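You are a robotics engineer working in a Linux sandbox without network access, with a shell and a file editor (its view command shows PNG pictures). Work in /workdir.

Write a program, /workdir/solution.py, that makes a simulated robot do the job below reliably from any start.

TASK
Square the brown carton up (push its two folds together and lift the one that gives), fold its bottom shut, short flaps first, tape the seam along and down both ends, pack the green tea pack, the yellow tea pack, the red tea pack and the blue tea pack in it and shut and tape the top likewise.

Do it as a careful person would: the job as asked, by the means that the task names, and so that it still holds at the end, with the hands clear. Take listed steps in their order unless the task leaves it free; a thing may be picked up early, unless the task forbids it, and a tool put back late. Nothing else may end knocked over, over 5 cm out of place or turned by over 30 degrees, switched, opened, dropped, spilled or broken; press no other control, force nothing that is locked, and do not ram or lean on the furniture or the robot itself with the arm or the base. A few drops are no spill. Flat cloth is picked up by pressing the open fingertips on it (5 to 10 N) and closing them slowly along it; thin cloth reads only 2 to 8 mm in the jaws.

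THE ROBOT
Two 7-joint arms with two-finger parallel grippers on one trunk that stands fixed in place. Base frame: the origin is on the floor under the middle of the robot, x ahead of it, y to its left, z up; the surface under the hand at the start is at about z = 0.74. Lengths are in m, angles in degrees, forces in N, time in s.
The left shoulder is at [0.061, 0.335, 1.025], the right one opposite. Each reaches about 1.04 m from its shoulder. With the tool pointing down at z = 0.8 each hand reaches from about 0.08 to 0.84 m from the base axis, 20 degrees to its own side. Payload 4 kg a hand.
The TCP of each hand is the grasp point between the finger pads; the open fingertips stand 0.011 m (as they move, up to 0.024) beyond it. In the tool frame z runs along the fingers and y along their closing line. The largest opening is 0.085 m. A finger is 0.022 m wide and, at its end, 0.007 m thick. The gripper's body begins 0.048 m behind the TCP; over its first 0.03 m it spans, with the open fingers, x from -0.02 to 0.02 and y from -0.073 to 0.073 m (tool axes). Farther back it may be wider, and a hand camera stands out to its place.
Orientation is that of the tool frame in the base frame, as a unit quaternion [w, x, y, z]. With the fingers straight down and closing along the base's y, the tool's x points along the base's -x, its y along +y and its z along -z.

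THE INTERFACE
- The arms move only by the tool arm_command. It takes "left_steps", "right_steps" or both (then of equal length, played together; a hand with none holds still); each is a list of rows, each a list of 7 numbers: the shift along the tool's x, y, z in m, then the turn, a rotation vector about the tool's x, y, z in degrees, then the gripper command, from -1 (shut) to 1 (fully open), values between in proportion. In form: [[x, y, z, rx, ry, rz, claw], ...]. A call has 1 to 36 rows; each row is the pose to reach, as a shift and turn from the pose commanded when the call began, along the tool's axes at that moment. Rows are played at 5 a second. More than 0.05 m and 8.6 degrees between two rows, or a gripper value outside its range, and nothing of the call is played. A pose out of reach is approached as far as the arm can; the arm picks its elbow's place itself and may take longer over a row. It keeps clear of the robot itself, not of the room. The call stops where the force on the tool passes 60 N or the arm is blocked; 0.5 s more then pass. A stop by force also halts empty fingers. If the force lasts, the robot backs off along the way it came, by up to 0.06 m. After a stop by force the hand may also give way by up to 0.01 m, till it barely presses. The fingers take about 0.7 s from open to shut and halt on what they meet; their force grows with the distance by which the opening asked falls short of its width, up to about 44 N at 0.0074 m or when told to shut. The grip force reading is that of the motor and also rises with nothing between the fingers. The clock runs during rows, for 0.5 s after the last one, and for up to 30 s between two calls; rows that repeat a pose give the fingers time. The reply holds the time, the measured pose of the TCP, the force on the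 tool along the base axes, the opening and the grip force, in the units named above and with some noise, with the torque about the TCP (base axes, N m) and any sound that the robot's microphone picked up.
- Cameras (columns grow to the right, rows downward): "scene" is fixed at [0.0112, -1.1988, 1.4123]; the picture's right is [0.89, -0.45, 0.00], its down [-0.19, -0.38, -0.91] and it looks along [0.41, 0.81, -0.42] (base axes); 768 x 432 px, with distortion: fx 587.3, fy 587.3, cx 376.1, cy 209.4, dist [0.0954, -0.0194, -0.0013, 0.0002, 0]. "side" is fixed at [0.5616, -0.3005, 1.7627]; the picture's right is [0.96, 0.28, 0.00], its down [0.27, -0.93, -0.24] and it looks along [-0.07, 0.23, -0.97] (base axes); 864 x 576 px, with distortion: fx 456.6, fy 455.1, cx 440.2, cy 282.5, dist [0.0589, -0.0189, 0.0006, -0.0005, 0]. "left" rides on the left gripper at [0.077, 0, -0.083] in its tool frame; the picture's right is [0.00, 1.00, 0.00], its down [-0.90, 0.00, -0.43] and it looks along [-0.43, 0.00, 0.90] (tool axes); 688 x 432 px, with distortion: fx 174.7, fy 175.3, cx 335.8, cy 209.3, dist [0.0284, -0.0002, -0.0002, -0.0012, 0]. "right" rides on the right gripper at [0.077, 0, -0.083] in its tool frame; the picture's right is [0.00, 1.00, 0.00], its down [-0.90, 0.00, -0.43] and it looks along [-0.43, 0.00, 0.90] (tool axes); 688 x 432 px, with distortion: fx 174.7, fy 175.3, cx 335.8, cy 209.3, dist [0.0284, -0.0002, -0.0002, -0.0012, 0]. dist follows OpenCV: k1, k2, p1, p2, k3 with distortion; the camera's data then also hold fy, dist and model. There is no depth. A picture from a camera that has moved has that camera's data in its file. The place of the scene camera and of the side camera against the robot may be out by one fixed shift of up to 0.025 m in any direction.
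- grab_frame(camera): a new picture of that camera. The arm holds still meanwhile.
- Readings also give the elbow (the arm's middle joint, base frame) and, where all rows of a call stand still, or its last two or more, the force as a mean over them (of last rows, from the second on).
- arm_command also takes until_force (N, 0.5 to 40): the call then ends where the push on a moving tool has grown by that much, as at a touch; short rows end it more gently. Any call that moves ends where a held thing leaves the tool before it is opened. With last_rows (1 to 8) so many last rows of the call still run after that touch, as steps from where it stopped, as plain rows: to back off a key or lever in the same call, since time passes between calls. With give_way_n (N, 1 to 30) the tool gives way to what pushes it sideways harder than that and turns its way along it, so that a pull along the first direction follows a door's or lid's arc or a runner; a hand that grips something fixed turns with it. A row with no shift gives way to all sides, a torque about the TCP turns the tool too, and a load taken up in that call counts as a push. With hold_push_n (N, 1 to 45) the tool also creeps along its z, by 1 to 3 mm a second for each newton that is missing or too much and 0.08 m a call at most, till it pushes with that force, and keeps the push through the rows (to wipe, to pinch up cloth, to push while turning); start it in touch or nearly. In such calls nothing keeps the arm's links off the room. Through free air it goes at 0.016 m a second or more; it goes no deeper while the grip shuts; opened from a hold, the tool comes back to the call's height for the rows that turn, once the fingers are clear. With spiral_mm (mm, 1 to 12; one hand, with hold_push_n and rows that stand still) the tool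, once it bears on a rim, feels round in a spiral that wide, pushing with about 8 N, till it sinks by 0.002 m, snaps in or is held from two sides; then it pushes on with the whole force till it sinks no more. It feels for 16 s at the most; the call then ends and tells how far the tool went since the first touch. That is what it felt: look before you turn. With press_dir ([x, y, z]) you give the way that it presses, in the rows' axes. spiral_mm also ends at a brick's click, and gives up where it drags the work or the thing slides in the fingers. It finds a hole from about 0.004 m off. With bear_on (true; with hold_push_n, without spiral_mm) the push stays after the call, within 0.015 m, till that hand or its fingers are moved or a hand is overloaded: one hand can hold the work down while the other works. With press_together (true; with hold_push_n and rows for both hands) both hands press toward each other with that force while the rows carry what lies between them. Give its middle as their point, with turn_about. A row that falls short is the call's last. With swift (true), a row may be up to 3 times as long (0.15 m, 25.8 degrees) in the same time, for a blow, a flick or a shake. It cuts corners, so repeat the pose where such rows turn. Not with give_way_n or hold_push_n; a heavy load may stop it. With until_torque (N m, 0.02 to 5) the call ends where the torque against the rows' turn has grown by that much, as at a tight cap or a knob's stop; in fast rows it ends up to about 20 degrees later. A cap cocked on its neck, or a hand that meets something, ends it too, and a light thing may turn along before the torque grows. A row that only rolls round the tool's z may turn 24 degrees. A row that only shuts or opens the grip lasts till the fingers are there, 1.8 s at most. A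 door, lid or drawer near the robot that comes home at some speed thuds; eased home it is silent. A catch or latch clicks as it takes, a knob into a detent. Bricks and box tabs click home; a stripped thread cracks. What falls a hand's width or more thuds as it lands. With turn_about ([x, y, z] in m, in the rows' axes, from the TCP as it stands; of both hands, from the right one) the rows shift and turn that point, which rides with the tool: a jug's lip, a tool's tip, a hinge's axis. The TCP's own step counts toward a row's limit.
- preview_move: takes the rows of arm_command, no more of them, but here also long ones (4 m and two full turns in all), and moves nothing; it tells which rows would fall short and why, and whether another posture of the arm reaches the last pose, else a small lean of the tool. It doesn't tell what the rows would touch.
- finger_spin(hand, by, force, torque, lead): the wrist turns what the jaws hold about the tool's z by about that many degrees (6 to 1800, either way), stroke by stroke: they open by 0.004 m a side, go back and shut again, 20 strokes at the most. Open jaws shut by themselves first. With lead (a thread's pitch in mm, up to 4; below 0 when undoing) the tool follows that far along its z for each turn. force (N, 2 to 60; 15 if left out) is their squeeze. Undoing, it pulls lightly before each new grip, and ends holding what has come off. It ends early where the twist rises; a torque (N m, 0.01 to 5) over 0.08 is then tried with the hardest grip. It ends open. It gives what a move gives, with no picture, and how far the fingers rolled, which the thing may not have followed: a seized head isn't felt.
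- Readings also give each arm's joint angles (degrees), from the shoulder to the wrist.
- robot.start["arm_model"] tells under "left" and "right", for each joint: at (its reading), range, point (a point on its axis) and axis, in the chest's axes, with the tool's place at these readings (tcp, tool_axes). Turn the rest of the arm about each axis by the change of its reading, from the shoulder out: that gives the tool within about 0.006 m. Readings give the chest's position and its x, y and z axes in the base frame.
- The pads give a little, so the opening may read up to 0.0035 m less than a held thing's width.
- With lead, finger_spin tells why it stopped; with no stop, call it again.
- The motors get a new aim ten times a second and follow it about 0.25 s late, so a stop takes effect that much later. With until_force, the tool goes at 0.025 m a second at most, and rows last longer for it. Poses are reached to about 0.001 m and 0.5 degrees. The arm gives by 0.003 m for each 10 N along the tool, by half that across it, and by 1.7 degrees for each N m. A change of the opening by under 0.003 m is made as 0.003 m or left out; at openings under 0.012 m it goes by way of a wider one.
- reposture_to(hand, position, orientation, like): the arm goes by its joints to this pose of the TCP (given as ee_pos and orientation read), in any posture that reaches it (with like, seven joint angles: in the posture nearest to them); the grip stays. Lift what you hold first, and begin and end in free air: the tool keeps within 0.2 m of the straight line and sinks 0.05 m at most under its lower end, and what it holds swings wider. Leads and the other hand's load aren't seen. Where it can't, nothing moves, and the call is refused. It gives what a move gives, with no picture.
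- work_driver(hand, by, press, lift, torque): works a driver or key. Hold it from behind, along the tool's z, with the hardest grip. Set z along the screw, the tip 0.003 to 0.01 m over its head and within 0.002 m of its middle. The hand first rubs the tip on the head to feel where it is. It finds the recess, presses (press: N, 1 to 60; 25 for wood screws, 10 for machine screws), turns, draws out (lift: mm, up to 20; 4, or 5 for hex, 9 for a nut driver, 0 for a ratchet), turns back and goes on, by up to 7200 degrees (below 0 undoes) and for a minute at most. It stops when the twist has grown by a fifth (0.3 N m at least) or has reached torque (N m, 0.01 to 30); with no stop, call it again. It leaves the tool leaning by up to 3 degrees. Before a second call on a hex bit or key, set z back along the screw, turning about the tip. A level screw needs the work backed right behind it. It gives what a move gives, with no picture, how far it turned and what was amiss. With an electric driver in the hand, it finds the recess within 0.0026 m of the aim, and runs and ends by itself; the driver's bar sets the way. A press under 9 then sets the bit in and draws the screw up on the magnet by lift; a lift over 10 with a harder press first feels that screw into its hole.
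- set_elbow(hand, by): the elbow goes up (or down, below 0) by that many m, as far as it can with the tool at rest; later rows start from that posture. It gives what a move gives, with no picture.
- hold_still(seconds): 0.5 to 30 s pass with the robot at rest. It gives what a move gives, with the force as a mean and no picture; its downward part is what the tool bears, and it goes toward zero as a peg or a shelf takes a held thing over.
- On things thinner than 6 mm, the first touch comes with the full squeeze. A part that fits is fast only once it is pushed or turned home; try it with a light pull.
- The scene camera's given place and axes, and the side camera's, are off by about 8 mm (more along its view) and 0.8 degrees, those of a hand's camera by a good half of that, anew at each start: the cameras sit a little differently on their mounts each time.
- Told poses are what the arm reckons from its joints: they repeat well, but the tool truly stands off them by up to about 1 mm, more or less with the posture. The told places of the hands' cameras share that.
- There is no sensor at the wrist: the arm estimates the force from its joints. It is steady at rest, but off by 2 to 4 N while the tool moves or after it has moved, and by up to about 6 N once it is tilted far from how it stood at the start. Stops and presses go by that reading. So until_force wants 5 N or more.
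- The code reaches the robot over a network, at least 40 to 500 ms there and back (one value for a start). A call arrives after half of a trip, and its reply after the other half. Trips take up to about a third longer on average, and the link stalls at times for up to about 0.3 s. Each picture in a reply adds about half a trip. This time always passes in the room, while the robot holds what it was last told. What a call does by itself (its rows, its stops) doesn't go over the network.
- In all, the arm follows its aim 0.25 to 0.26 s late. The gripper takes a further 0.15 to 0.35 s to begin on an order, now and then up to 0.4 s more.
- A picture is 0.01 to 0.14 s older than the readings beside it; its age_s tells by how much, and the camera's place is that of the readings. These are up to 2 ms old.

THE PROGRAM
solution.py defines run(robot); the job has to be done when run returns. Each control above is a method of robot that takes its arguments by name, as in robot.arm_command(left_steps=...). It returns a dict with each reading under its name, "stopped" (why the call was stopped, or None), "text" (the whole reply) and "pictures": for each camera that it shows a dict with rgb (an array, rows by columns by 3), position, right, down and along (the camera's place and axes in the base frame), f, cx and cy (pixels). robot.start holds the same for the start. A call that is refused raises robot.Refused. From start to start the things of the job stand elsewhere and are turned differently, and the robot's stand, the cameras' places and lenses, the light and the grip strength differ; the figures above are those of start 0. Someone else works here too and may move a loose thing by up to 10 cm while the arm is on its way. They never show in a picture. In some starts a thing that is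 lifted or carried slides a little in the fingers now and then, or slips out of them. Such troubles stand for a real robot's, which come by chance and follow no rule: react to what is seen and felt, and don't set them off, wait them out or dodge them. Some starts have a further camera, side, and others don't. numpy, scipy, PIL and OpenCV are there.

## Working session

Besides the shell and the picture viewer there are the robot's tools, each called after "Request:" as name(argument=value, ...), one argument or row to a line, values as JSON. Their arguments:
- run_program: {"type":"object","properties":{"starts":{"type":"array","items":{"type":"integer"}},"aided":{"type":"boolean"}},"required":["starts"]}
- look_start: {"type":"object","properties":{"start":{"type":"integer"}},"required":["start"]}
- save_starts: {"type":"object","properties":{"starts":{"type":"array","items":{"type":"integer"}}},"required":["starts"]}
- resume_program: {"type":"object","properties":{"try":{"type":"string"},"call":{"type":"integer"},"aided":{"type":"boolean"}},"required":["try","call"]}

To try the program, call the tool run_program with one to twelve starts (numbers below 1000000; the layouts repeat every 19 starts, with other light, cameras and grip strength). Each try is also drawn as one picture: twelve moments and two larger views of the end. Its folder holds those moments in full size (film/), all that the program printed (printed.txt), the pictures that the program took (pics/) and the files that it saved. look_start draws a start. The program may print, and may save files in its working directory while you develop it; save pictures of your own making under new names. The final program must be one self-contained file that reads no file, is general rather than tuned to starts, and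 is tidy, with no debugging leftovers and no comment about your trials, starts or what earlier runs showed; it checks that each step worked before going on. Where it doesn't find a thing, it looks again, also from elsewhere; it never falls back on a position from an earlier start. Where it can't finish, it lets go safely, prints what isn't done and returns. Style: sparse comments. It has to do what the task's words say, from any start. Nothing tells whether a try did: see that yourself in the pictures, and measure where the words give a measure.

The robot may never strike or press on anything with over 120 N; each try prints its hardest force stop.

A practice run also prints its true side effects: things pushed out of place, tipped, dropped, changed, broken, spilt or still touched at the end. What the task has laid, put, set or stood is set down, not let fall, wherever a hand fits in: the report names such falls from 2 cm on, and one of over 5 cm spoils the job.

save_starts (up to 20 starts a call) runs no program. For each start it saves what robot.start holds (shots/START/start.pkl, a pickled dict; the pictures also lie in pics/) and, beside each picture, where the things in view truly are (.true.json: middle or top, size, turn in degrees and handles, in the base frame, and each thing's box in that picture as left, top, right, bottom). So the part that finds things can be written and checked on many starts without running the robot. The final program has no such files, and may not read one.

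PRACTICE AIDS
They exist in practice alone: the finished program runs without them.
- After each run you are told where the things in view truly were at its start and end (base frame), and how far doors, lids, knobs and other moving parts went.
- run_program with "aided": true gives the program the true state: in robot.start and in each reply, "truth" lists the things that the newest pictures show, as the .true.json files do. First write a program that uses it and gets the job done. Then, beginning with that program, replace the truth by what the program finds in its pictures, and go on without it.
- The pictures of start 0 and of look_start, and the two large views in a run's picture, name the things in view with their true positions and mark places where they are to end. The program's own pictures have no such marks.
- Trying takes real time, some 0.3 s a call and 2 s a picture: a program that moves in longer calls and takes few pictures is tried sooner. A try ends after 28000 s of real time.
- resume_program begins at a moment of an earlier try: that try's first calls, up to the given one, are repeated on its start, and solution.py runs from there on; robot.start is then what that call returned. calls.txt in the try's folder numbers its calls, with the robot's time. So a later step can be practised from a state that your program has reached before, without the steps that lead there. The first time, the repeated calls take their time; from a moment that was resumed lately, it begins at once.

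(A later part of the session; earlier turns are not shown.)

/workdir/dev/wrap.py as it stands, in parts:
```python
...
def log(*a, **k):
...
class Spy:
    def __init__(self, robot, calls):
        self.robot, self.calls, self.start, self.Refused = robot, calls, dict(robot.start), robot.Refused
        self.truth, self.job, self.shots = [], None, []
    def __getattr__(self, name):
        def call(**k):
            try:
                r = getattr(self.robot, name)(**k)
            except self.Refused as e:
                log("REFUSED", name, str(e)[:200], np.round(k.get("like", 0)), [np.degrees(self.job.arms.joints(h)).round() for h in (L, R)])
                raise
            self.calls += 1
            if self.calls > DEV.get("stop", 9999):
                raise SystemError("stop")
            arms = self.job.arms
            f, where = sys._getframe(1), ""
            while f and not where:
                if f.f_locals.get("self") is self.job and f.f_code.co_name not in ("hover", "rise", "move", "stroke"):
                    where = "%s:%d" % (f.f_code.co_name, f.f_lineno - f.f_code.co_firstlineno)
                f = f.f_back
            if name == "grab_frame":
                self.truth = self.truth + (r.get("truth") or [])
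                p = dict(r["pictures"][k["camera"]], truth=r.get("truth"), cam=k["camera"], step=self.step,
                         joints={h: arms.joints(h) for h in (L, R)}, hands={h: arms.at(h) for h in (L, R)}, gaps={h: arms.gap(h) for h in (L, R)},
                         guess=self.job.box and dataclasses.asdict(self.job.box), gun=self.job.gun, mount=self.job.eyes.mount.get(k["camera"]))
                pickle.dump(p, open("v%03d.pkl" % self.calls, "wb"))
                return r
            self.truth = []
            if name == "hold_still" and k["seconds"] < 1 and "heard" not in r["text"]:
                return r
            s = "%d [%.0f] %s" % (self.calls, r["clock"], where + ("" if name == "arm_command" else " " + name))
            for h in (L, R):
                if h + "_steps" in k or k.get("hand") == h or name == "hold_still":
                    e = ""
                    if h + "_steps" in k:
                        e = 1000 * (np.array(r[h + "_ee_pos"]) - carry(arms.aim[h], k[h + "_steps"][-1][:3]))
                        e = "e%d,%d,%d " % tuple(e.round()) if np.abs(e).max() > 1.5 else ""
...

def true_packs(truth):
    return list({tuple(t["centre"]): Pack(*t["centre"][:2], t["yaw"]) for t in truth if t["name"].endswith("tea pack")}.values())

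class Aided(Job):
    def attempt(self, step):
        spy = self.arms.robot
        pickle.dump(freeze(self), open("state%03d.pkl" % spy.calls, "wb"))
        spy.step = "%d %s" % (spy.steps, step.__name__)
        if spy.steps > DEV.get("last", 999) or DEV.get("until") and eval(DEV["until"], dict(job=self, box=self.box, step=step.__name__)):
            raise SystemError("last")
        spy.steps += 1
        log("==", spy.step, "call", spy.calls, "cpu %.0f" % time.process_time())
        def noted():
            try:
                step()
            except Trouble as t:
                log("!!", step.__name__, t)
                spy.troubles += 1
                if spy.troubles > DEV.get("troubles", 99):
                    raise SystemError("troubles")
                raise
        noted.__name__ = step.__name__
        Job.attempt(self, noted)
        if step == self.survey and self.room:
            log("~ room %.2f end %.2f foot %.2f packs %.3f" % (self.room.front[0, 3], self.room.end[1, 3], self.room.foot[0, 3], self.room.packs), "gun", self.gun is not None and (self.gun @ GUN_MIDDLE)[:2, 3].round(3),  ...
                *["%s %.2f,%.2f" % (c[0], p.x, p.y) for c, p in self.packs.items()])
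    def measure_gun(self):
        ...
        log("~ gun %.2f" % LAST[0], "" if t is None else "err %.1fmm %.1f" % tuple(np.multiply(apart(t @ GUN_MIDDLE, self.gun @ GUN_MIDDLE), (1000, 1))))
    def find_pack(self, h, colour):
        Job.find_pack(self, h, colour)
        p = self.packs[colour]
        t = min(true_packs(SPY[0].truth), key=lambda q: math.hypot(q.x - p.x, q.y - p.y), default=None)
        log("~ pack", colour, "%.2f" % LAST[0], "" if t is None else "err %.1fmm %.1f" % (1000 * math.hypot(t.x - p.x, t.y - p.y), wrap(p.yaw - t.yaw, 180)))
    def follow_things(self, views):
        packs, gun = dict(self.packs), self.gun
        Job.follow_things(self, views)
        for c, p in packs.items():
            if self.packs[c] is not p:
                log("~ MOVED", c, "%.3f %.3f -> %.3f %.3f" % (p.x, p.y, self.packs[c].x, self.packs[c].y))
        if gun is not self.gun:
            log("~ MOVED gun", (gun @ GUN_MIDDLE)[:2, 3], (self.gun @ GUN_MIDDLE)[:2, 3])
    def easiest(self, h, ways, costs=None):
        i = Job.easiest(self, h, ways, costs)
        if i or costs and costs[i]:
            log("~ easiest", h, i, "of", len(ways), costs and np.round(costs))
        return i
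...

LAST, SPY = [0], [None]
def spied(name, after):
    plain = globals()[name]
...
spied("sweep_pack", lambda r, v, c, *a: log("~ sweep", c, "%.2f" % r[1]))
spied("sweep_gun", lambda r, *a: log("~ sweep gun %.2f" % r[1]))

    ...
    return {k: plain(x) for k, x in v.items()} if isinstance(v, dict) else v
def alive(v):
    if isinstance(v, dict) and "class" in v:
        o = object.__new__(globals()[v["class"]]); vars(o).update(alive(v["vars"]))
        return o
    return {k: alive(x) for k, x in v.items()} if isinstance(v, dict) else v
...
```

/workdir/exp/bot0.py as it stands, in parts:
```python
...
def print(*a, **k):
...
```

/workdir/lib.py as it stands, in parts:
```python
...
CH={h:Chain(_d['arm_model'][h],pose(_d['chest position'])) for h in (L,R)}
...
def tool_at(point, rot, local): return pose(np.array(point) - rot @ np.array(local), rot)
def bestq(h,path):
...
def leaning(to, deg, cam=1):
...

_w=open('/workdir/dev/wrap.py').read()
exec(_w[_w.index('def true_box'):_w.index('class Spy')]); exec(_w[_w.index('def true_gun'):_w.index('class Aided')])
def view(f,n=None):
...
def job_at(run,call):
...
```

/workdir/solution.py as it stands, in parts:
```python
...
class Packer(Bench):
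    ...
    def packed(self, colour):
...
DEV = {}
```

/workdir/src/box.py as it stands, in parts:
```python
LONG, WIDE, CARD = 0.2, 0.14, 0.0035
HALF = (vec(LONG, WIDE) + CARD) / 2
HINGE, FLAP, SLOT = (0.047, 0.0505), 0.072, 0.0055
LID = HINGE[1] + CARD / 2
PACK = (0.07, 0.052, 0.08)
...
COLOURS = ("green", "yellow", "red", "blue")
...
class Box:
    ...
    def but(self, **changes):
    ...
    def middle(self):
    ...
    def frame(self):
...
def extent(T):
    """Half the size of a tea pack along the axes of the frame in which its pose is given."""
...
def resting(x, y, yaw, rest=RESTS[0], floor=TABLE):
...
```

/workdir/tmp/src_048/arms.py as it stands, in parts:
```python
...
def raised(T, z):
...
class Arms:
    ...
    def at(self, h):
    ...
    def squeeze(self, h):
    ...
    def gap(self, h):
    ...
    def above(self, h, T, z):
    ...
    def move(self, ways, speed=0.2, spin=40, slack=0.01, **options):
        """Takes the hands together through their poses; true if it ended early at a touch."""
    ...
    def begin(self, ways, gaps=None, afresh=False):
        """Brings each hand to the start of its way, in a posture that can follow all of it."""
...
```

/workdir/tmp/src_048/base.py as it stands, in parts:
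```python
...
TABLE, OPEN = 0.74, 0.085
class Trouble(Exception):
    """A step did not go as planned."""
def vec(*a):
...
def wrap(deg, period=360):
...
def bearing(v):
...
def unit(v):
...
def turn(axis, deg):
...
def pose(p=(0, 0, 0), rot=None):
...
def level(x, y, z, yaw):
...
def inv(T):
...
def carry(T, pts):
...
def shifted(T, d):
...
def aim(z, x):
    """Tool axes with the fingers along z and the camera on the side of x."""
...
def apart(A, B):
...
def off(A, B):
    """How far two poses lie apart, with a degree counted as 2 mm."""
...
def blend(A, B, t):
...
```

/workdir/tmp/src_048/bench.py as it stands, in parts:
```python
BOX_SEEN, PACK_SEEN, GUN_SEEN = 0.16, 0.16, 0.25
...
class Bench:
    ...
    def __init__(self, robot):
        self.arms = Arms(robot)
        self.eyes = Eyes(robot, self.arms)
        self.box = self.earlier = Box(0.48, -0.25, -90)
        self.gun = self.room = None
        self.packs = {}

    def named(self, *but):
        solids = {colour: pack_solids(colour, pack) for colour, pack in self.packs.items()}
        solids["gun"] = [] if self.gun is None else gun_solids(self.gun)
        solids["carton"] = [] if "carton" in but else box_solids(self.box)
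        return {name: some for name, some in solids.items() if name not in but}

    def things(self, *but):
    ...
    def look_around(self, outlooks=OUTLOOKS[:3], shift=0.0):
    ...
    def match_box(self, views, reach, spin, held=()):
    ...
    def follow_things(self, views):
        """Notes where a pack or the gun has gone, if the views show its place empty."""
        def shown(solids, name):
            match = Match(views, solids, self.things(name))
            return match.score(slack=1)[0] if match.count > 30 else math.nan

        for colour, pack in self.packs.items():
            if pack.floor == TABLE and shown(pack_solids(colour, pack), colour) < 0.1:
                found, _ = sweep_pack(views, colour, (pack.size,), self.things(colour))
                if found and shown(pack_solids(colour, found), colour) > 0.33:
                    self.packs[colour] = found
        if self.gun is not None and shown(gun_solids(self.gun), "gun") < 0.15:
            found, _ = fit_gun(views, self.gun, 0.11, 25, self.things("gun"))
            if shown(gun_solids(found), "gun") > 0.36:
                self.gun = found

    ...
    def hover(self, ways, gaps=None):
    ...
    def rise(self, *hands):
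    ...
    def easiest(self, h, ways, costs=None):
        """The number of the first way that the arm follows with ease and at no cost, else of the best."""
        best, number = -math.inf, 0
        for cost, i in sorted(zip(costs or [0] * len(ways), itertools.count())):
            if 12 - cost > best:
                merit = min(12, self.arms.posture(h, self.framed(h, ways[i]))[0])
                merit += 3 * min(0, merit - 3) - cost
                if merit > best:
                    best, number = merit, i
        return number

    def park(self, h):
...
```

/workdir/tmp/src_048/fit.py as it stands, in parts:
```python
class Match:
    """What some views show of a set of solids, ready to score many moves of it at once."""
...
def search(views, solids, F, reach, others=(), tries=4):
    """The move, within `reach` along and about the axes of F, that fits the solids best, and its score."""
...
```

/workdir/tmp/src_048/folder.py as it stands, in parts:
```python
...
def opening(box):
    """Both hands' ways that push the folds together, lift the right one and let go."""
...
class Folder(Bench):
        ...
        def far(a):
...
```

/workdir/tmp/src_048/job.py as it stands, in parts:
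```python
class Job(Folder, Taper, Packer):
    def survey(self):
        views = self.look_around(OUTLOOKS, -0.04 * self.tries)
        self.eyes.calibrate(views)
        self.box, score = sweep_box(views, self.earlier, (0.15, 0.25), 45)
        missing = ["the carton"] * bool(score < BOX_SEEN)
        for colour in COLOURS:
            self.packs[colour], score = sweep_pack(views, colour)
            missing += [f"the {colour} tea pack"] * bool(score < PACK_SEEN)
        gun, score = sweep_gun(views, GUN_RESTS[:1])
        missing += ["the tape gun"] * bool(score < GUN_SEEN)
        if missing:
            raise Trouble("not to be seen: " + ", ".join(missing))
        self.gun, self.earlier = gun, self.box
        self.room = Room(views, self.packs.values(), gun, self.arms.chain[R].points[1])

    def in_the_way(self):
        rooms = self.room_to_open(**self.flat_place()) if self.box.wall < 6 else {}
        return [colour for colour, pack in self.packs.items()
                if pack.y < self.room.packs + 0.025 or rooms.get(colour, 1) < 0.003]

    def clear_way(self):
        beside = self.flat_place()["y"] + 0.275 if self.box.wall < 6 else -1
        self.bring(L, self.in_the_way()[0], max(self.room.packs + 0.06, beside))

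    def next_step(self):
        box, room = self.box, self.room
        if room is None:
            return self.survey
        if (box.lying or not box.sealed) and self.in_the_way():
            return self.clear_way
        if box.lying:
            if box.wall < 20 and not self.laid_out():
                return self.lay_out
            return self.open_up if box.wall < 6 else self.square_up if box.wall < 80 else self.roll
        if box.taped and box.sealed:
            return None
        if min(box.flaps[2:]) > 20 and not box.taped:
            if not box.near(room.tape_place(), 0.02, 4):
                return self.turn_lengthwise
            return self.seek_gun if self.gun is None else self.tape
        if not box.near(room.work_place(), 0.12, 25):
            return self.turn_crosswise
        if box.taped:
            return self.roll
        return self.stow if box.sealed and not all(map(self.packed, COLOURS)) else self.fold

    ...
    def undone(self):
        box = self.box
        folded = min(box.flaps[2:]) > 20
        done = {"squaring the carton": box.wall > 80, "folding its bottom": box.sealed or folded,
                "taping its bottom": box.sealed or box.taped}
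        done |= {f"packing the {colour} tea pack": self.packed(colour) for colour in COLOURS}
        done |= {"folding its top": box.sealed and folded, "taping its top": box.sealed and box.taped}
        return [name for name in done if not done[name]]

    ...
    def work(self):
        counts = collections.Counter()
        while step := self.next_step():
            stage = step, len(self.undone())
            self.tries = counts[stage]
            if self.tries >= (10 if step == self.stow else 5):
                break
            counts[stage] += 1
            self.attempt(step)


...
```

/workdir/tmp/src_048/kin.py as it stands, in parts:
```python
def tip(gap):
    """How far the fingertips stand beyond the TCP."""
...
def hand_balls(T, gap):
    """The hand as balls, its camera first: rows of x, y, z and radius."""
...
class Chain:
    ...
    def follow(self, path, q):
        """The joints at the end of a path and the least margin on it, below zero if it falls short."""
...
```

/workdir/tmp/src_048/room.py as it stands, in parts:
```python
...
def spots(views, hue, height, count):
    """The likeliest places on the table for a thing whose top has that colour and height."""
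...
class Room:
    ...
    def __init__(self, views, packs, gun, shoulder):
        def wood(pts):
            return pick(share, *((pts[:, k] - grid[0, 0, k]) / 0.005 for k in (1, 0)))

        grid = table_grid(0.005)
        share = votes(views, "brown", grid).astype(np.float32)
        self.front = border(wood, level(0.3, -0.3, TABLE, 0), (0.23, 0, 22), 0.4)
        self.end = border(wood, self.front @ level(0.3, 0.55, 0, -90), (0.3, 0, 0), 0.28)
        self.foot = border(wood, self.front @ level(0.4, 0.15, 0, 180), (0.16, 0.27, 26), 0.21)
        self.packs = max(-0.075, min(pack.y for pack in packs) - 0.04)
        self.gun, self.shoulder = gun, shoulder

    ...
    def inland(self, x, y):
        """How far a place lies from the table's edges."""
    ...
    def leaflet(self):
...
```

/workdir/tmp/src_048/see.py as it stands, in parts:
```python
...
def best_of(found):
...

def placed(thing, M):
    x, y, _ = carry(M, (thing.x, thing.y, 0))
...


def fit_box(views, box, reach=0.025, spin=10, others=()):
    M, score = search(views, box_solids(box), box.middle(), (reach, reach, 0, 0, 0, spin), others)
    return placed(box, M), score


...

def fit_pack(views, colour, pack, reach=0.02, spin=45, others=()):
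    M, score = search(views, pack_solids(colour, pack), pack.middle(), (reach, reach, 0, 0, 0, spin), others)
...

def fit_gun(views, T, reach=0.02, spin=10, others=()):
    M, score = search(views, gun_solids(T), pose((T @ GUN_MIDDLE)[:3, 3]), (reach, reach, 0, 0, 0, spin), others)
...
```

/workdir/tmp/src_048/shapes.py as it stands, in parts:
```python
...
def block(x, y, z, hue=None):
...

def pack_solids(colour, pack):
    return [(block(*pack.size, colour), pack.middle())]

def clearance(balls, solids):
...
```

```bash
cd /workdir; cat > ed.py <<'E'
def sub(f,a,b):
    p=f if '/' in f else f'/workdir/src/{f}.py'; s=open(p).read()
    if s.count(a)!=1: return print('FAILED sub',f,s.count(a),repr(a[:70]))
    open(p,'w').write(s.replace(a,b))
def span(f,a,z,b):
    p=f if '/' in f else f'/workdir/src/{f}.py'; s=open(p).read()
    try: i=s.index(a); j=s.index(z,i+len(a)) if z else len(s)
    except ValueError:
        open('/workdir/tmp/failed_span.txt','a').write(b); return print('FAILED span',f,repr(a[:50]),repr(z[:50]))
    open(p,'w').write(s[:i]+b+s[j:])
E
cat > src/packer.py <<'E'


SLOTS = ((-1, 1), (1, 1), (-1, -1), (1, -1))
CARRY = TABLE + 0.28


def pack_grip(back, closing):
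    """A tool pose in the pack's frame, with the hand toward `back` and the fingers closing along an axis."""
    depth = (vec(*PACK) / 2 / (np.abs(back) + 1e-9)).min() - 0.006
    return pose(depth * back, aim(-back, np.cross(back, closing)))


def pack_grips(T):
    """Grips from above on a pack with that pose."""
    for closing in (X, -X, Y, -Y, Z, -Z):
        if abs(T[2, :3] @ closing) < 0.5:
            top = unit(T[2, :3] - closing * (T[2, :3] @ closing))
            for lean, askew in itertools.product(range(-45, 46, 15), (0, 12, -12)):
                yield pack_grip(turn(closing, lean) @ top, closing) @ pose(rot=turn(X, askew))


def squared(grip):
    """The grip once the pack has turned to lie flat on the pads."""
    closing = np.round(grip[:3, 1])
    return pose(grip[:3, 3], aim(np.cross(grip[:3, 0], closing), grip[:3, 0]))


def rest_for(grip):
    """How a pack in that grip is best set down: upright if the hand can lean so far."""
    back = -grip[:3, 2] * (1, 1, 1.1)
    k = np.abs(back).argmax()
    return aim(np.sign(back[k]) * np.eye(3)[k], np.round(grip[:3, 1])).T


def width(grip):
    return PACK[np.abs(grip[:3, 1]).argmax()]


def corner(T):
    return tuple(np.sign(T[:2, 3]))


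class Packer(Bench):
    """The steps with the tea packs. The poses of those that are stowed are kept in the carton's frame."""

    grip = sits = None

    def inside(self, T):
        return self.box.sealed and (np.abs((inv(self.box.middle()) @ T)[:2, 3]) < HALF).all()

    def lack(self, T, colour, gap=OPEN):
        """By how many mm the hand lacks room at that pose and just before it."""
        balls = np.vstack([hand_balls(at, gap) for at in (T, T @ pose(-0.04 * Z), shifted(T, 0.06 * Z))])
        return 1000 * max(0, 0.003 - clearance(balls, self.things(colour) + self.room.leaflet()))

    def look_inside(self):
        self.park(L)
        views = []
        for end, row in ((-1, 1), (1, 1), (1, -1), (-1, -1)):
            over = self.box.middle() @ pose((0.06 * end, 0.035 * row + 0.05, 0), leaning(Y, 15))
            self.arms.begin({R: [raised(over, TABLE + 0.22)]}, {R: OPEN})
            views += self.eyes.look(R)
        return views

    def seek_pack(self, colour):
        """Looks for a pack that has fallen, on the table and in the carton."""
        def on_table(shift):
            views = self.look_around(shift=shift)
            self.match_box(views, 0.05, 10)
            self.follow_things(views)
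            return views, sweep_pack(views, colour, RESTS, self.things())

        def in_carton():
            views = self.look_inside()
            self.match_box(views, 0.15, 15)
            return views, sweep_inside(views, colour, self.box, self.things())

        looks = [functools.partial(on_table, shift) for shift in (0, 0.08)]
        if self.box.sealed and not self.box.lying:
            looks.insert(0 if self.inside(self.arms.at(R)) else 1, in_carton)
        found = []
        for look in looks:
            views, first = look()
            T, score = first if first[1] < 0.05 else or_tilted(views, colour, first, self.things())
            if score > PACK_SEEN and self.inside(T) == (look == in_carton):
                found.append((T, score))
                if score > 1.5 * PACK_SEEN:
                    break
        if not found:
            raise Trouble(f"the {colour} tea pack is not to be seen")
        self.packs[colour] = best_of(found)[0]

    def find_pack(self, h, colour):
        views, others, before = self.eyes.look(h), self.things(colour), self.packs.pop(colour)
        T, score = fit_pack(views, colour, before, 0.015, 15, others)
        if score < 2 * PACK_SEEN and not self.inside(before):
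            T, score = best_of([(T, 1.1 * score), sweep_pack(views, colour, RESTS, others)])
        if score < PACK_SEEN:
            raise Trouble(f"the {colour} tea pack is not where it was")
        self.packs[colour] = T
        if apart(before, T)[0] > 0.015 or off(before, T) > 0.04:
            raise Trouble(f"the {colour} tea pack has been moved")
        return T

    def descend(self, h, T, colour, speed=0.2):
        """Goes down to that pose, by touch if there is little room."""
        if self.lack(T, colour, self.arms.gap(h)) < 6:
            self.arms.move({h: T}, speed)
        elif self.arms.move({h: T}, until_force=10):
            raise Trouble(f"the hand has no room at the {colour} tea pack")

    @contextlib.contextmanager
    def carrying(self, h, colour, options, costs=None):
        """Takes the pack by the easiest of some pairs of grip and goal; at a trouble it is put back."""
        arms = self.arms
        ends = [(self.packs[colour] @ grip, goal @ squared(grip)) for grip, goal in options]
        ways = [[A, arms.above(h, A, CARRY), arms.above(h, B, CARRY), B] for A, B in ends]
        best = self.easiest(h, ways, costs)
        grip, goal = options[best]
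        self.park(L if h == R else R)
        self.hover({h: ways[best]}, {h: min(OPEN, width(grip) + 0.015)})
        self.descend(h, ways[best][0] @ pose(-0.06 * Z), colour)
        F = self.find_pack(h, colour)
        self.descend(h, F @ grip @ pose(-0.03 * Z), colour)
        self.descend(h, F @ grip, colour, 0.1)
        arms.grip({h: width(grip) - 0.0035})
        if arms.squeeze(h) < 16:
            arms.grip({h: width(grip) - 0.007})
        if not self.holds(h):
            raise Trouble(f"the fingers missed the {colour} tea pack")
        del self.packs[colour]
        self.grip, tool = squared(grip), arms.at(h)
        held = tool @ inv(self.grip)
        M, _ = search(self.eyes.look(h), pack_solids(colour, held), tool, (0.005, 0.003, 0.005, 0, 0, 0))
        self.sits = inv(tool) @ M @ held
        try:
            yield goal
        except Trouble:
            if self.holds(h):
                arms.move({h: arms.above(h, arms.aim[h], CARRY)})
                arms.begin({h: [arms.above(h, F @ self.grip, CARRY), F @ self.grip]})
                self.set_down(h, colour, F)
                self.packs[colour] = F
            raise

    def holds(self, h):
        return self.arms.gap(h) > self.arms.opening[h] + 0.0012

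    def check_hold(self, h, colour):
        if not self.holds(h):
            raise Trouble(f"the {colour} tea pack slipped out of the fingers")

    def measure_pack(self, h, colour):
        """Looks how far the pack has slid in the fingers since they took it."""
        views, tool = self.eyes.look(h), self.arms.at(h)
        self.check_hold(h, colour)
        solids, grip = pack_solids(colour, tool @ self.sits), self.grip
        best = max(PACK_SEEN, Match(views, solids).score()[0])
        for reach in ((0.004, 0, 0.02, 0, 0, 0), (0.02, 0, 0.02, 0, 30, 0)):
            M, score = search(views, solids, tool, reach)
            if score > 1.3 * best:
                best, self.grip = score, grip @ inv(M @ tool) @ tool
        return views

    def set_down(self, h, colour, goal):
        arms, T = self.arms, goal @ self.grip
        arms.move({h: [arms.above(h, T, arms.aim[h][2, 3]), shifted(T, 0.014 * Z)]}, 0.12)
        self.check_hold(h, colour)
        arms.move({h: shifted(T, -0.003 * Z)}, 0.015, until_force=6)
        arms.grip({h: arms.gap(h) + 0.013})
        arms.move({h: T @ pose(-0.045 * Z)}, 0.08)

    def free_spot(self, colour, least):
        """A place that both hands reach, with room around it and its y over `least`."""
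        shoulder, others = self.room.shoulder, self.things(colour) + self.room.leaflet()

        def merit(p):
            room = min(clearance(np.array([(*p, TABLE + z, 0) for z in (0.005, 0.05)]), others), self.room.inland(*p) + 0.02)
            return 3 * min(room, 0.085) - max(0, math.dist(p, shoulder[:2]) - 0.64) - 0.02 * math.dist(p, (0.42, self.box.y))
        return max(itertools.product(np.arange(0.3, 0.66, 0.015), np.arange(least, 0.3, 0.015)), key=merit)

    def bring(self, h, colour, least=-0.18):
        """Sets the pack down in a free spot, upright if it can."""
        def cost(grip):
            T = F @ grip
            return (self.lack(T, colour, width(grip) + 0.015) + 5 * (1 + T[2, 2]) + 6 * abs(T[2, 1])
                    + 6 * (abs(rest_for(grip)[2, 2]) < 0.5) + 10 * (width(grip) > 0.075))

        arms, F = self.arms, self.packs[colour]
        spot, grips = self.free_spot(colour, max(least, self.box.y + 0.15)), list(pack_grips(F))
        grip = grips[self.easiest(h, [[F @ grip] for grip in grips], [cost(grip) for grip in grips])]
        goals = [resting(*spot, yaw, rest_for(grip)) for yaw in (0, 180, 45, -135, -45, 135, 90, -90)]
        costs = [self.lack(G @ squared(grip), colour) + 3 * (not self.top_grips(G, colour)) for G in goals]
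        height = TABLE + 0.2 if F[1, 3] > self.box.y + 0.15 else CARRY
        with self.carrying(h, colour, [(grip, G) for G in goals], costs) as goal:
            arms.move({h: arms.above(h, arms.aim[h], height)})
            arms.begin({h: [arms.above(h, goal @ self.grip, height), goal @ self.grip]})
            self.measure_pack(h, colour)
            self.set_down(h, colour, goal)
        self.packs[colour] = goal
        self.rise(h)

    def top_grips(self, T, colour):
        """The grips by which a pack that stands so can go into the carton."""
        grips = [pack_grip(np.sign(T[2, 2]) * Z, closing) for closing in (X, -X) if abs(T[2, 2]) > 0.98]
        return [grip for grip in grips if self.lack(T @ grip, colour) < 5]

    def free_slots(self):
        return [slot for slot in SLOTS if slot not in map(corner, self.stowed.values())]

    def release_pose(self):
        """Where the hand lets go of the next pack, tilted so that it clears the end flap."""
        end, row = self.free_slots()[0]
        taken = max((row * T[1, 3] + extent(T)[1] for T in self.stowed.values() if end * T[0, 3] > 0), default=-1)
        spot = 0.0425 * end, row * np.clip((taken + WIDE / 2) / 2, 0.0315, 0.04), PACK[2] / 2 + 0.005 + 2 * CARD - LID
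        return self.box.middle() @ pose(spot, turn(Y, -9 * end)) @ pack_grip(Z, -row * X)

    def drag(self, colour, goal):
        """Slides the pack with two fingertips on its top."""
        F = self.packs.pop(colour)
        top = F[:3, 3] + extent(F)[2] * Z
        touches = [tool_at(top + aside * way, leaning(way, lean), (-0.011 * bool(lean), 0, tip(0.03)))
                   for way in (turn(Z, yaw) @ X for yaw in range(0, 360, 15))
                   for lean in (0, 10, 20) for aside in (0, 0.012, -0.012)]
        ways = [[T, goal @ inv(F) @ T] for T in touches]
        way = ways[self.easiest(R, ways, [self.lack(A, colour, 0.03) + 0.4 * self.lack(B, colour, 0.03) for A, B in ways])]
        self.park(L)
        self.hover({R: way}, {R: 0.03})
        self.descend(R, shifted(way[0], 0.008 * Z), colour)
        self.arms.move({R: [shifted(T, -0.003 * Z) for T in way]}, 0.03, 20)
        self.rise(R)

    def settle(self, colour):
        """Counts a pack in the carton as stowed, or else moves it so that the others and the flaps have room."""
        T = inv(self.box.middle()) @ self.packs[colour]
        low = T[2, 3] + extent(T)[2] < HINGE[0] - CARD / 2
        flat = np.abs(T[2, :3]).max() > 0.98
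        aside = corner(T) in self.free_slots() and (np.abs(T[:2, 3]) - extent(T)[:2] > (0, -0.011)).all()
        if low and (aside or len(self.stowed) == len(COLOURS) - 1):
            self.stowed[colour] = T
            del self.packs[colour]
        elif low and flat:
            slot = max(self.free_slots(), key=lambda s: s @ T[:2, 3])
            rot = turn(Z, -wrap(bearing(T[:, np.abs(T[2, :3]).argmin()]), 90)) @ T[:3, :3]
            spot = slot * np.minimum(HALF - CARD - extent(rot)[:2], (0.052, 0.036))
            self.drag(colour, self.box.middle() @ pose((*spot, T[2, 3]), rot))
        else:
            self.bring(R, colour)

    def stow(self):
        arms = self.arms
        colour = next(c for c in COLOURS if c not in self.stowed)
        if colour not in self.packs:
            return self.seek_pack(colour)
        F = self.packs[colour]
        if self.inside(F):
            return self.settle(colour)
        if math.dist(F[:2, 3], self.room.shoulder[:2]) > 0.68:
            return self.bring(L, colour)
        if not self.top_grips(F, colour):
            return self.bring(R, colour)
        with self.carrying(R, colour, [(grip, self.release_pose() @ inv(grip)) for grip in self.top_grips(F, colour)]):
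            before, grip = self.box.middle(), self.grip
            arms.move({R: arms.above(R, arms.aim[R], CARRY)})
            arms.begin({R: [raised(self.release_pose(), CARRY), self.release_pose()]})
            views = self.measure_pack(R, colour)
            if off(grip, self.grip) > 0.025:
                raise Trouble(f"the {colour} tea pack slid in the fingers")
            if not self.match_box(views, 0.15, 15, pack_solids(None, arms.at(R) @ inv(self.grip))):
                raise Trouble("the carton was not where it had been left")
            if off(before, self.box.middle()) < 0.008:
                self.box = placed(self.box, blend(before, self.box.middle(), 0.5) @ inv(self.box.middle()))
            goal = self.release_pose() @ inv(grip)
            self.set_down(R, colour, goal)
        self.rise(R)
        goal = resting(*goal[:2, 3], self.box.yaw, floor=TABLE + 2 * CARD)
        T, score = fit_pack(self.eyes.look(R), colour, goal, 0.025, 25, self.things())
        if score < 1.3 * PACK_SEEN or apart(T, goal)[0] > 0.013:
            raise Trouble(f"the {colour} tea pack is not in its place in the carton")
        self.packs[colour] = T
        self.settle(colour)
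E
cat > tmp/e1.py <<'E'
from ed import *
sub('shapes','''def pack_solids(colour, pack):
    return [(block(*pack.size, colour), pack.middle())]''','''def pack_solids(colour, T):
    return [(block(*PACK, colour), T)]''')
sub('room','min(pack.y for pack in packs)','min(T[1, 3] for T in packs)')
span('see','def placed','def fit_box','''def placed(box, M):
    x, y, _ = carry(M, (box.x, box.y, 0))
    return box.but(x=x, y=y, yaw=box.yaw + bearing(M[:, 0]))


''')
span('see','def fit_pack','def fit_gun','''def fit_pack(views, colour, T, reach=0.02, spin=45, others=()):
    M, score = search(views, pack_solids(colour, T), pose(T[:3, 3]), (reach, reach, 0, 0, 0, spin), others)
    return M @ T, score


def sweep_pack(views, colour, rests, others=()):
    return best_of(fit_pack(views, colour, resting(x, y, yaw, rest), 0.03, others=others)
                   for rest in rests for x, y, _ in spots(views, colour, 2 * extent(rest)[2], 5) for yaw in (0, 90))


def sweep_inside(views, colour, box, others):
    """Looks for a pack on the carton's floor and on top of the packs in it."""
    return best_of(fit_pack(views, colour, resting(x, y, yaw, rest, TABLE + 2 * CARD + under), 0.045, others=others)
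                   for x, y, _ in carry(box.middle(), (-0.035 * X, 0.035 * X))
                   for rest in RESTS for yaw in (0, 90) for under in (0, PACK[2]))


def or_tilted(views, colour, found, others):
    """What was found, or a pack that leans on something there if that fits clearly better."""
    T, score = found
    tilted, _ = best_of(fit_pack(views, colour, resting(*T[:2, 3], yaw, rest, TABLE + CARD), 0.025, others=others)
                        for rest in TILTS for yaw in (0, 90, 180, 270))
    choices = [(T, 1.25 * score)]
    for start in (T, tilted):
        M, score = search(views, pack_solids(colour, start), pose(start[:3, 3]), (0.004, 0.004, 0.015, 10, 10, 5), others)
        choices.append((M @ start, score))
    T, score = best_of(choices)
    return T, score / 1.25


''')
sub('bench','        self.packs = {}\n','        self.packs, self.stowed = {}, {}\n')
sub('bench','''        solids = {colour: pack_solids(colour, pack) for colour, pack in self.packs.items()}
''','''        packs = self.packs | {colour: self.box.middle() @ T for colour, T in self.stowed.items()}
        solids = {colour: pack_solids(colour, T) for colour, T in packs.items()}
''')
span('bench','        for colour, pack in self.packs.items():\n            if pack.floor','        if self.gun is not None and shown','''        for colour, T in self.packs.items():
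            if shown(pack_solids(colour, T), colour) < 0.1:
                found, score = sweep_pack(views, colour, RESTS, self.things(colour))
                if score and shown(pack_solids(colour, found), colour) > 0.33:
                    self.packs[colour] = found
''')
sub('bench','itertools.count())):','itertools.count()))[:90]:')
sub('job','sweep_pack(views, colour)','sweep_pack(views, colour, RESTS[:1])')
sub('job','''        return [colour for colour, pack in self.packs.items()
                if pack.y < self.room.packs + 0.025 or rooms.get(colour, 1) < 0.003]''','''        return [c for c in COLOURS
                if c not in self.packs or self.packs[c][1, 3] < self.room.packs + 0.025 or rooms.get(c, 1) < 0.003]''')
sub('job','''        beside = self.flat''','''        colour = self.in_the_way()[0]
        if colour not in self.packs:
            return self.seek_pack(colour)
        beside = self.flat''')
sub('job','self.bring(L, self.in_the_way()[0],','self.bring(L, colour,')
sub('job','not all(map(self.packed, COLOURS))','len(self.stowed) < len(COLOURS)')
sub('job','self.packed(colour) for','colour in self.stowed for')
sub('job','(10 if step == self.stow else 5)','(14 if step in (self.stow, self.clear_way) else 5)')
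span('dev/wrap.py','def true_packs','class Aided','''def true_packs(truth):
    return list({tuple(t["centre"]): t for t in truth if t["name"].endswith("tea pack")}.values())

def pack_err(T):
    t = min(true_packs(SPY[0].truth), key=lambda q: math.dist(q["centre"], T[:3, 3]), default=None)
    return "" if t is None else "err %.1fmm %.1f" % (1000 * math.dist(t["centre"], T[:3, 3]), math.degrees(math.acos(min(1, abs(T[2, 2])))) - abs(wrap(t.get("tilt", 0), 180)))

''')
sub('dev/wrap.py','(c[0], p.x, p.y)','(c[0], *p[:2, 3])')
span('dev/wrap.py','    def find_pack','    def follow_things','''    def find_pack(self, h, colour):
        T = Job.find_pack(self, h, colour)
        log("~ pack", colour, "%.2f" % LAST[0], pack_err(T))
        return T
    def seek_pack(self, colour):
        Job.seek_pack(self, colour)
        T = self.packs[colour]
        log("~ FOUND", colour, T[:3, 3].round(3), np.abs(T[2, :3]).round(2), "in" * bool(self.inside(T)), pack_err(T))
    def settle(self, colour):
        T = inv(self.box.middle()) @ self.packs[colour]
        log("~ stowed %.2f" % LAST[0], (1000 * T[:3, 3]).round(), (1000 * extent(T)).round(), pack_err(self.packs[colour]).replace("err", "e"))
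        Job.settle(self, colour)
''')
sub('dev/wrap.py','''"%.3f %.3f -> %.3f %.3f" % (p.x, p.y, self.packs[c].x, self.packs[c].y))''','p[:3, 3].round(3), self.packs[c][:3, 3].round(3), pack_err(self.packs[c]))')
span('dev/wrap.py','        if i or costs and costs[i]:','\nLAST, SPY','''        if costs and len(ways) > 1 and costs[i] > 0.5:
            log("~ easiest", h, i, "of", len(ways), "cost %.1f least %.1f" % (costs[i], min(costs)))
        return i
''')
sub('dev/wrap.py','spied("sweep_gun"','''spied("sweep_inside", lambda r, v, c, *a: log("~ inside", c, "%.2f" % r[1]))
spied("or_tilted", lambda r, v, c, *a: log("~ tilted", c, "%.2f" % r[1]))
spied("sweep_gun"''')
sub('dev/wrap.py','def alive(v):\n','''def alive(v):
    if isinstance(v, dict) and v.get("class") == "Pack":
        return resting(v["vars"]["x"], v["vars"]["y"], v["vars"]["yaw"])
''')
sub('dev/wrap.py','''            log(s)
            return r
''','''            log(s)
            now = {(t["name"][-4:].strip(), *np.round(t["centre"], 3).tolist(), round(t["yaw"])) for t in r.get("truth") or [] if t["name"].endswith(("pack", "gun", "leaflet")) and abs(t["centre"][2] - 0.787) > 0.002}
            for n in now:
                meant = {"pack": ("stow", "clear_way", "probe"), "gun": ("tape", "probe", "right_gun")}.get(n[0], ()) + ("survey",)
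                known = [k for k in self.known if k[0] == n[0]]
                if self.step.split()[1] not in meant and known and not any(math.dist(n[1:4], k[1:4]) < 0.004 for k in known):
                    log("~ BUMP", n)
            self.known |= now
            return r
''')
sub('dev/wrap.py','self.truth, self.job, self.shots = [], None, []','self.truth, self.job, self.known = [], None, set()')
sub('./sm',"'~ MOVED')","'~ MOVED','~ BUMP','~ FOUND')")
E
./py tmp/e1.py; ./mk && ./py - <<'E'
from lib import *
import time
print(apart(pack_grip(Z,X),level(0,0,.034,0)@pose(rot=leaning(-Y,0))))
j=job_at('48_start26',182)
old=j.box.middle() @ pose((0.0425*-1, 0.031, PACK[2] / 2 + 0.005 + 2 * CARD - LID), turn(Y, 9) @ turn(Z, 180))@level(0,0,.034,0)@pose(rot=leaning(-Y,0))
print(apart(old,j.release_pose()))
t=time.process_time(); F=j.packs['red']; print([round(j.lack(F@g,'red')) for g in pack_grips(F)][:30], time.process_time()-t)
for end,row in SLOTS:
    over=j.box.middle() @ pose((0.06 * end, 0.035 * row + 0.05, 0), leaning(Y, 15)); T=raised(over,TABLE+.22)
    print(carry(inv(j.box.middle())@T,(.077,0,-.083)), (inv(j.box.middle())@T)[:3,:3]@(-.43,0,.9), bestq(R,[T])[0])
T=tool_at((0,0,0), leaning(X, 20), (-0.011, 0, tip(0.03))); print(carry(T,[(.011,0,tip(.03)),(-.011,0,tip(.03))])[:,2])
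E
```

```text
(np.float64(4.000000330961484e-11), 0.0)
(np.float64(0.0005000000000000118), 6.377426203511103e-15)
[32, 35, 19, 0, 5, 0, 0, 4, 0, 3, 6, 0, 6, 8, 0, 8, 11, 1, 67, 38, 61, 67, 70, 38, 46, 44, 32, 7, 6, 9] 0.08674130000000002Traceback (most recent call last):
  File "<stdin>", line 10, in <module>
  File "/workdir/lib.py", line 30, in bestq
    e,w,m=CH[h].follow(path,q)
    ^^^^^
ValueError: not enough values to unpack (expected 3, got 2)
```

```bash
cd /workdir; ./py - <<'E'
from ed import *
sub('dev/wrap.py','''        def call(**k):
''','''        def call(**k):
            job = self.job
            if DEV.get("drop") and "right_steps" in k and [sys._getframe(i).f_code.co_name for i in (2, 3)] == ["begin", "stow"] and job.holds(R) and len(job.stowed) not in self.dropped:
                self.dropped.add(len(job.stowed))
                rows = k["right_steps"][:31]
                first = int(np.random.default_rng(self.calls + DEV["drop"]).uniform(0.45, 1) * len(rows)) - 1
                k["right_steps"] = rows[:first] + [r[:6] + [1.0] for r in rows[first:] + rows[-1:] * 2] + rows[-1:] * 3
                log("~ BUMP drop at", first, "of", len(rows))
''')
sub('dev/wrap.py','self.truth, self.job, self.known = [], None, set()','self.truth, self.job, self.known, self.dropped = [], None, set(), set()')
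sub('./lib.py','''        e,w,m=CH[h].follow(path,q)
        if w<1e-3 and m>best[0]''','''        e,m=CH[h].follow(path,q)
        if m>best[0]''')
E
grep '^==' runs/048_start20/log.txt | sed -n 10,11p; ./mk run=48_start20 call=$(grep -m1 '== .* stow' runs/048_start20/log.txt | cut -d' ' -f5) drop=1 "until=step=='fold'" troubles=10
```

```text
== 9 roll call 165 cpu 34
== 10 stow call 174 cpu 36
resume runs/048_start20 call 174
```

Request:
resume_program(
  try="048_start20",
  call=174,
  aided=true,
)

```text
start 20: the program ran to its end; ended at 1114 s after 351 calls; force stops 0; side effects: tea pack red was dropped, not set down; tea pack was let fall 20 cm into its place; picture: runs/049_start20/film.png
truly, at the start (base frame, m): brown carton middle [0.535, -0.214, 0.742], turned -98.0 degrees; tea pack middle [0.434, -0.024, 0.78], turned -58.0 degrees; brown carton inside top [0.49, -0.208, 0.813], turned -98.0 degrees; tea pack middle [0.413, 0.08, 0.78], turned -121.0 degrees; tea pack middle [0.553, -0.009, 0.78], turned 153.0 degrees; tea pack middle [0.554, 0.093, 0.78], turned 49.0 degrees; brown carton left bottom flap middle [0.457, -0.173, 0.748], turned to 0.0 degrees (shut 90.0, open 0.0); brown carton left wall middle [0.539, -0.184, 0.748], turned to 2.0 degrees (shut 90.0, open 0.0); brown carton front bottom flap middle [0.449, -0.203, 0.742], turned to 0.0 degrees (shut 90.0, open 0.0); brown carton back wall middle [0.516, -0.353, 0.751], turned to 178.0 degrees (shut 90.0, open 0.0); brown carton back bottom flap middle [0.43, -0.341, 0.751], turned to 0.0 degrees (shut 90.0, open 0.0); brown carton left top flap middle [0.62, -0.195, 0.748], turned to 0.0 degrees (shut 90.0, open 0.0); brown carton front top flap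 middle [0.62, -0.226, 0.742], turned to 0.0 degrees (shut 90.0, open 0.0); brown carton right bottom flap middle [0.43, -0.372, 0.744], turned to -0.0 degrees (shut 90.0, open 0.0); brown carton back top flap middle [0.602, -0.364, 0.751], turned to 0.0 degrees (shut 90.0, open 0.0); carton leaflet middle [0.804, -0.121, 0.873], turned -71.0 degrees
truly, at the end (base frame, m): brown carton middle [0.542, -0.303, 0.792], turned -97.0 degrees; tea pack middle [0.516, -0.258, 0.787], turned 89.0 degrees; brown carton inside top [0.47, -0.295, 0.748], turned -97.0 degrees; tea pack middle [0.5, -0.35, 0.787], turned -95.0 degrees; tea pack middle [0.447, -0.249, 0.773], turned -177.0 degrees; tea pack middle [0.554, 0.093, 0.78], turned 49.0 degrees; brown carton left top flap middle [0.482, -0.193, 0.875], turned to -1.0 degrees (shut 90.0, open 0.0); brown carton front top flap middle [0.541, -0.303, 0.879], turned to 0.3 degrees (shut 90.0, open 0.0); brown carton back top flap middle [0.4, -0.286, 0.879], turned to 1.1 degrees (shut 90.0, open 0.0); brown carton right top flap middle [0.458, -0.396, 0.875], turned to -1.4 degrees (shut 90.0, open 0.0); brown carton left wall middle [0.482, -0.193, 0.792], turned to 89.9 degrees (shut 90.0, open 0.0); brown carton back wall middle [0.399, -0.286, 0.792], turned to 90.1 degrees (shut 90.0, open 0.0); brown carton left bottom flap middle [0.478, -0.229, 0.745], turned to 89.7 degrees (shut 90.0, open 0.0); brown carton right wall middle [0.458, -0.396, 0.792], turned to 89.9 degrees (shut 90.0, open 0.0); brown carton front bottom flap middle [0.506, -0.299, 0.742], turned to 90.1 degrees (shut 90.0, open 0.0); brown carton back bottom flap middle [0.434, -0.29, 0.742], turned to 90.1 degrees (shut 90.0, open 0.0)
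truly, parts that move: brown carton left bottom flap turns from 90 (shut) to 0 (open) degrees: 0 at the start, 0 to 90 on the way, 89.7 at the end; brown carton left wall turns from 90 (shut) to 0 (open) degrees: 2 at the start, 2 to 135 on the way, 89.9 at the end; brown carton front bottom flap turns from 90 (shut) to 0 (open) degrees: 0 at the start, -0.1 to 90.3 on the way, 90.1 at the end; brown carton back wall turns from 90 (shut) to 0 (open) degrees: 178 at the start, 45 to 178 on the way, 90.1 at the end; brown carton back bottom flap turns from 90 (shut) to 0 (open) degrees: 0 at the start, 0 to 90.3 on the way, 90.1 at the end; brown carton left top flap turns from 90 (shut) to 0 (open) degrees: 0 at the start, -4.7 to 1.9 on the way, -1 at the end; brown carton front top flap turns from 90 (shut) to 0 (open) degrees: 0 at the start, -0.5 to 1.7 on the way, 0.3 at the end; brown carton right bottom flap turns from 90 (shut) to 0 (open) degrees: -0 at the start, -0 to 90 on the way, 89.7 at the end
stow: the green tea pack slipped out of the fingers
stow: the green tea pack has been moved
stow: the yellow tea pack slipped out of the fingers
stow: the red tea pack slipped out of the fingers
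```

```bash
cd /workdir; cat > nt <<'E'
#!/bin/bash
# notes only
cd /workdir; grep -vE '^[0-9]+ \[|^~ box' $(ls -d runs/0*$1 | tail -1)/log.txt | sed 's/^== [0-9]* /\n/; s/ call / @/; s/^~ //' | cut -c1-110 | tr '\n' ';' | sed 's/;;/\n/g'; echo
E
chmod +x nt; ./nt 49_start20
```

```text
;stow @174 cpu 1;pack green 0.51 err 0.4mm 0.0;BUMP drop at 9 of 17;!! stow the green tea pack slipped out of the fingers
stow @192 cpu 2;inside green 0.05;tilted green 0.06;sweep green 0.41;tilted green 0.41;FOUND green [ 0.529 -0.132  0.775] [1. 0. 0.]  err 1.6mm -0.0
stow @217 cpu 14;easiest right 30 of 84 cost 6.0 least 6.0;easiest right 0 of 8 cost 3.0 least 3.0;pack green 0.33 err 0.6mm -0.0;held pack green 0.49 [-16.4  -0.    6. ] [ -0.  -26.3   0. ]
stow @237 cpu 15;easiest right 30 of 84 cost 6.0 least 6.0;easiest right 0 of 8 cost 3.0 least 3.0;sweep green 0.30;!! stow the green tea pack has been moved
stow @245 cpu 16;easiest right 19 of 84 cost 2.5 least 2.5;sweep green 0.32;pack green 0.31 err 0.2mm -0.0;held pack green 0.11 [-12.6  -0.    1.3] [-0.  0. -0.]
stow @266 cpu 19;pack green 0.54 err 1.1mm 0.0;held pack green 0.59 [-0.  -0.9  0.6] [0. 0. 0.];stowed 0.33 [-51.  32.  -5.] [36. 27. 40.] e 0.7mm 0.0
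stow @290 cpu 21;pack yellow 0.43 err 0.5mm 0.0;BUMP drop at 4 of 9;!! stow the yellow tea pack slipped out of the fingers
stow @308 cpu 22;inside yellow 0.18;tilted yellow 0.18;sweep yellow 0.50;tilted yellow 0.50;FOUND yellow [ 0.5   -0.153  0.775] [1. 0. 0.]  err 1.3mm -0.0
stow @333 cpu 34;easiest right 18 of 84 cost 1.5 least 1.5;pack yellow 0.56 err 0.2mm -0.0;held pack yellow 0.45 [0. 0. 0.] [0. 0. 0.]
stow @355 cpu 36;pack yellow 0.61 err 0.8mm 0.0;held pack yellow 0.39 [0. 0. 0.] [0. 0. 0.];stowed 0.26 [49. 36. -5.] [35. 26. 40.] e 0.7mm 0.0
stow @377 cpu 38;pack red 0.51 err 1.0mm 0.0;BUMP drop at 6 of 9;!! stow the red tea pack slipped out of the fingers
stow @395 cpu 39;inside red 0.34;tilted red 0.34;FOUND red [ 0.46  -0.261  0.773] [0. 1. 0.] in err 0.9mm -0.0
stow @410 cpu 46;stowed 0.35 [-42. -23. -19.] [46. 42. 26.] e 0.9mm -0.0;easiest right 204 of 216 cost 5.6 least 5.6
stow @415 cpu 46;inside red 0.33;tilted red 0.33;FOUND red [ 0.456 -0.256  0.773] [0. 1. 0.] in err 0.9mm -0.0
stow @430 cpu 53;stowed 0.34 [-44. -26. -19.] [46. 42. 26.] e 0.9mm -0.0;easiest right 204 of 216 cost 2.5 least 2.5
stow @435 cpu 53;inside red 0.35;tilted red 0.35;FOUND red [ 0.453 -0.253  0.773] [0. 1. 0.] in err 0.9mm -0.0
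stow @450 cpu 61;stowed 0.36 [-44. -26. -19.] [46. 42. 26.] e 0.9mm -0.0;easiest right 204 of 216 cost 2.8 least 2.8
stow @455 cpu 61;inside red 0.36;tilted red 0.36;FOUND red [ 0.451 -0.252  0.773] [0. 1. 0.] in err 0.9mm -0.0
stow @468 cpu 68;stowed 0.37 [-44. -27. -19.] [45. 41. 26.] e 0.9mm -0.0;easiest right 204 of 216 cost 2.2 least 2.2
stow @473 cpu 68;inside red 0.35;tilted red 0.35;FOUND red [ 0.449 -0.25   0.773] [0. 1. 0.] in err 1.2mm -0.0
stow @486 cpu 75;stowed 0.36 [-44. -27. -19.] [45. 41. 26.] e 1.2mm -0.0;easiest right 204 of 216 cost 2.6 least 2.6
stow @491 cpu 75;inside red 0.37;tilted red 0.37;FOUND red [ 0.448 -0.249  0.773] [0. 1. 0.] in err 0.3mm -0.0
stow @504 cpu 82;stowed 0.37 [-44. -27. -19.] [45. 41. 26.] e 0.3mm -0.0;easiest right 204 of 216 cost 2.6 least 2.6
stow @509 cpu 83;inside red 0.36;tilted red 0.36;FOUND red [ 0.447 -0.248  0.773] [0. 1. 0.] in err 1.4mm -0.0;END ['packing the red tea pack', 'packing the blue tea pack', 'folding its top', 'taping its top'];
```

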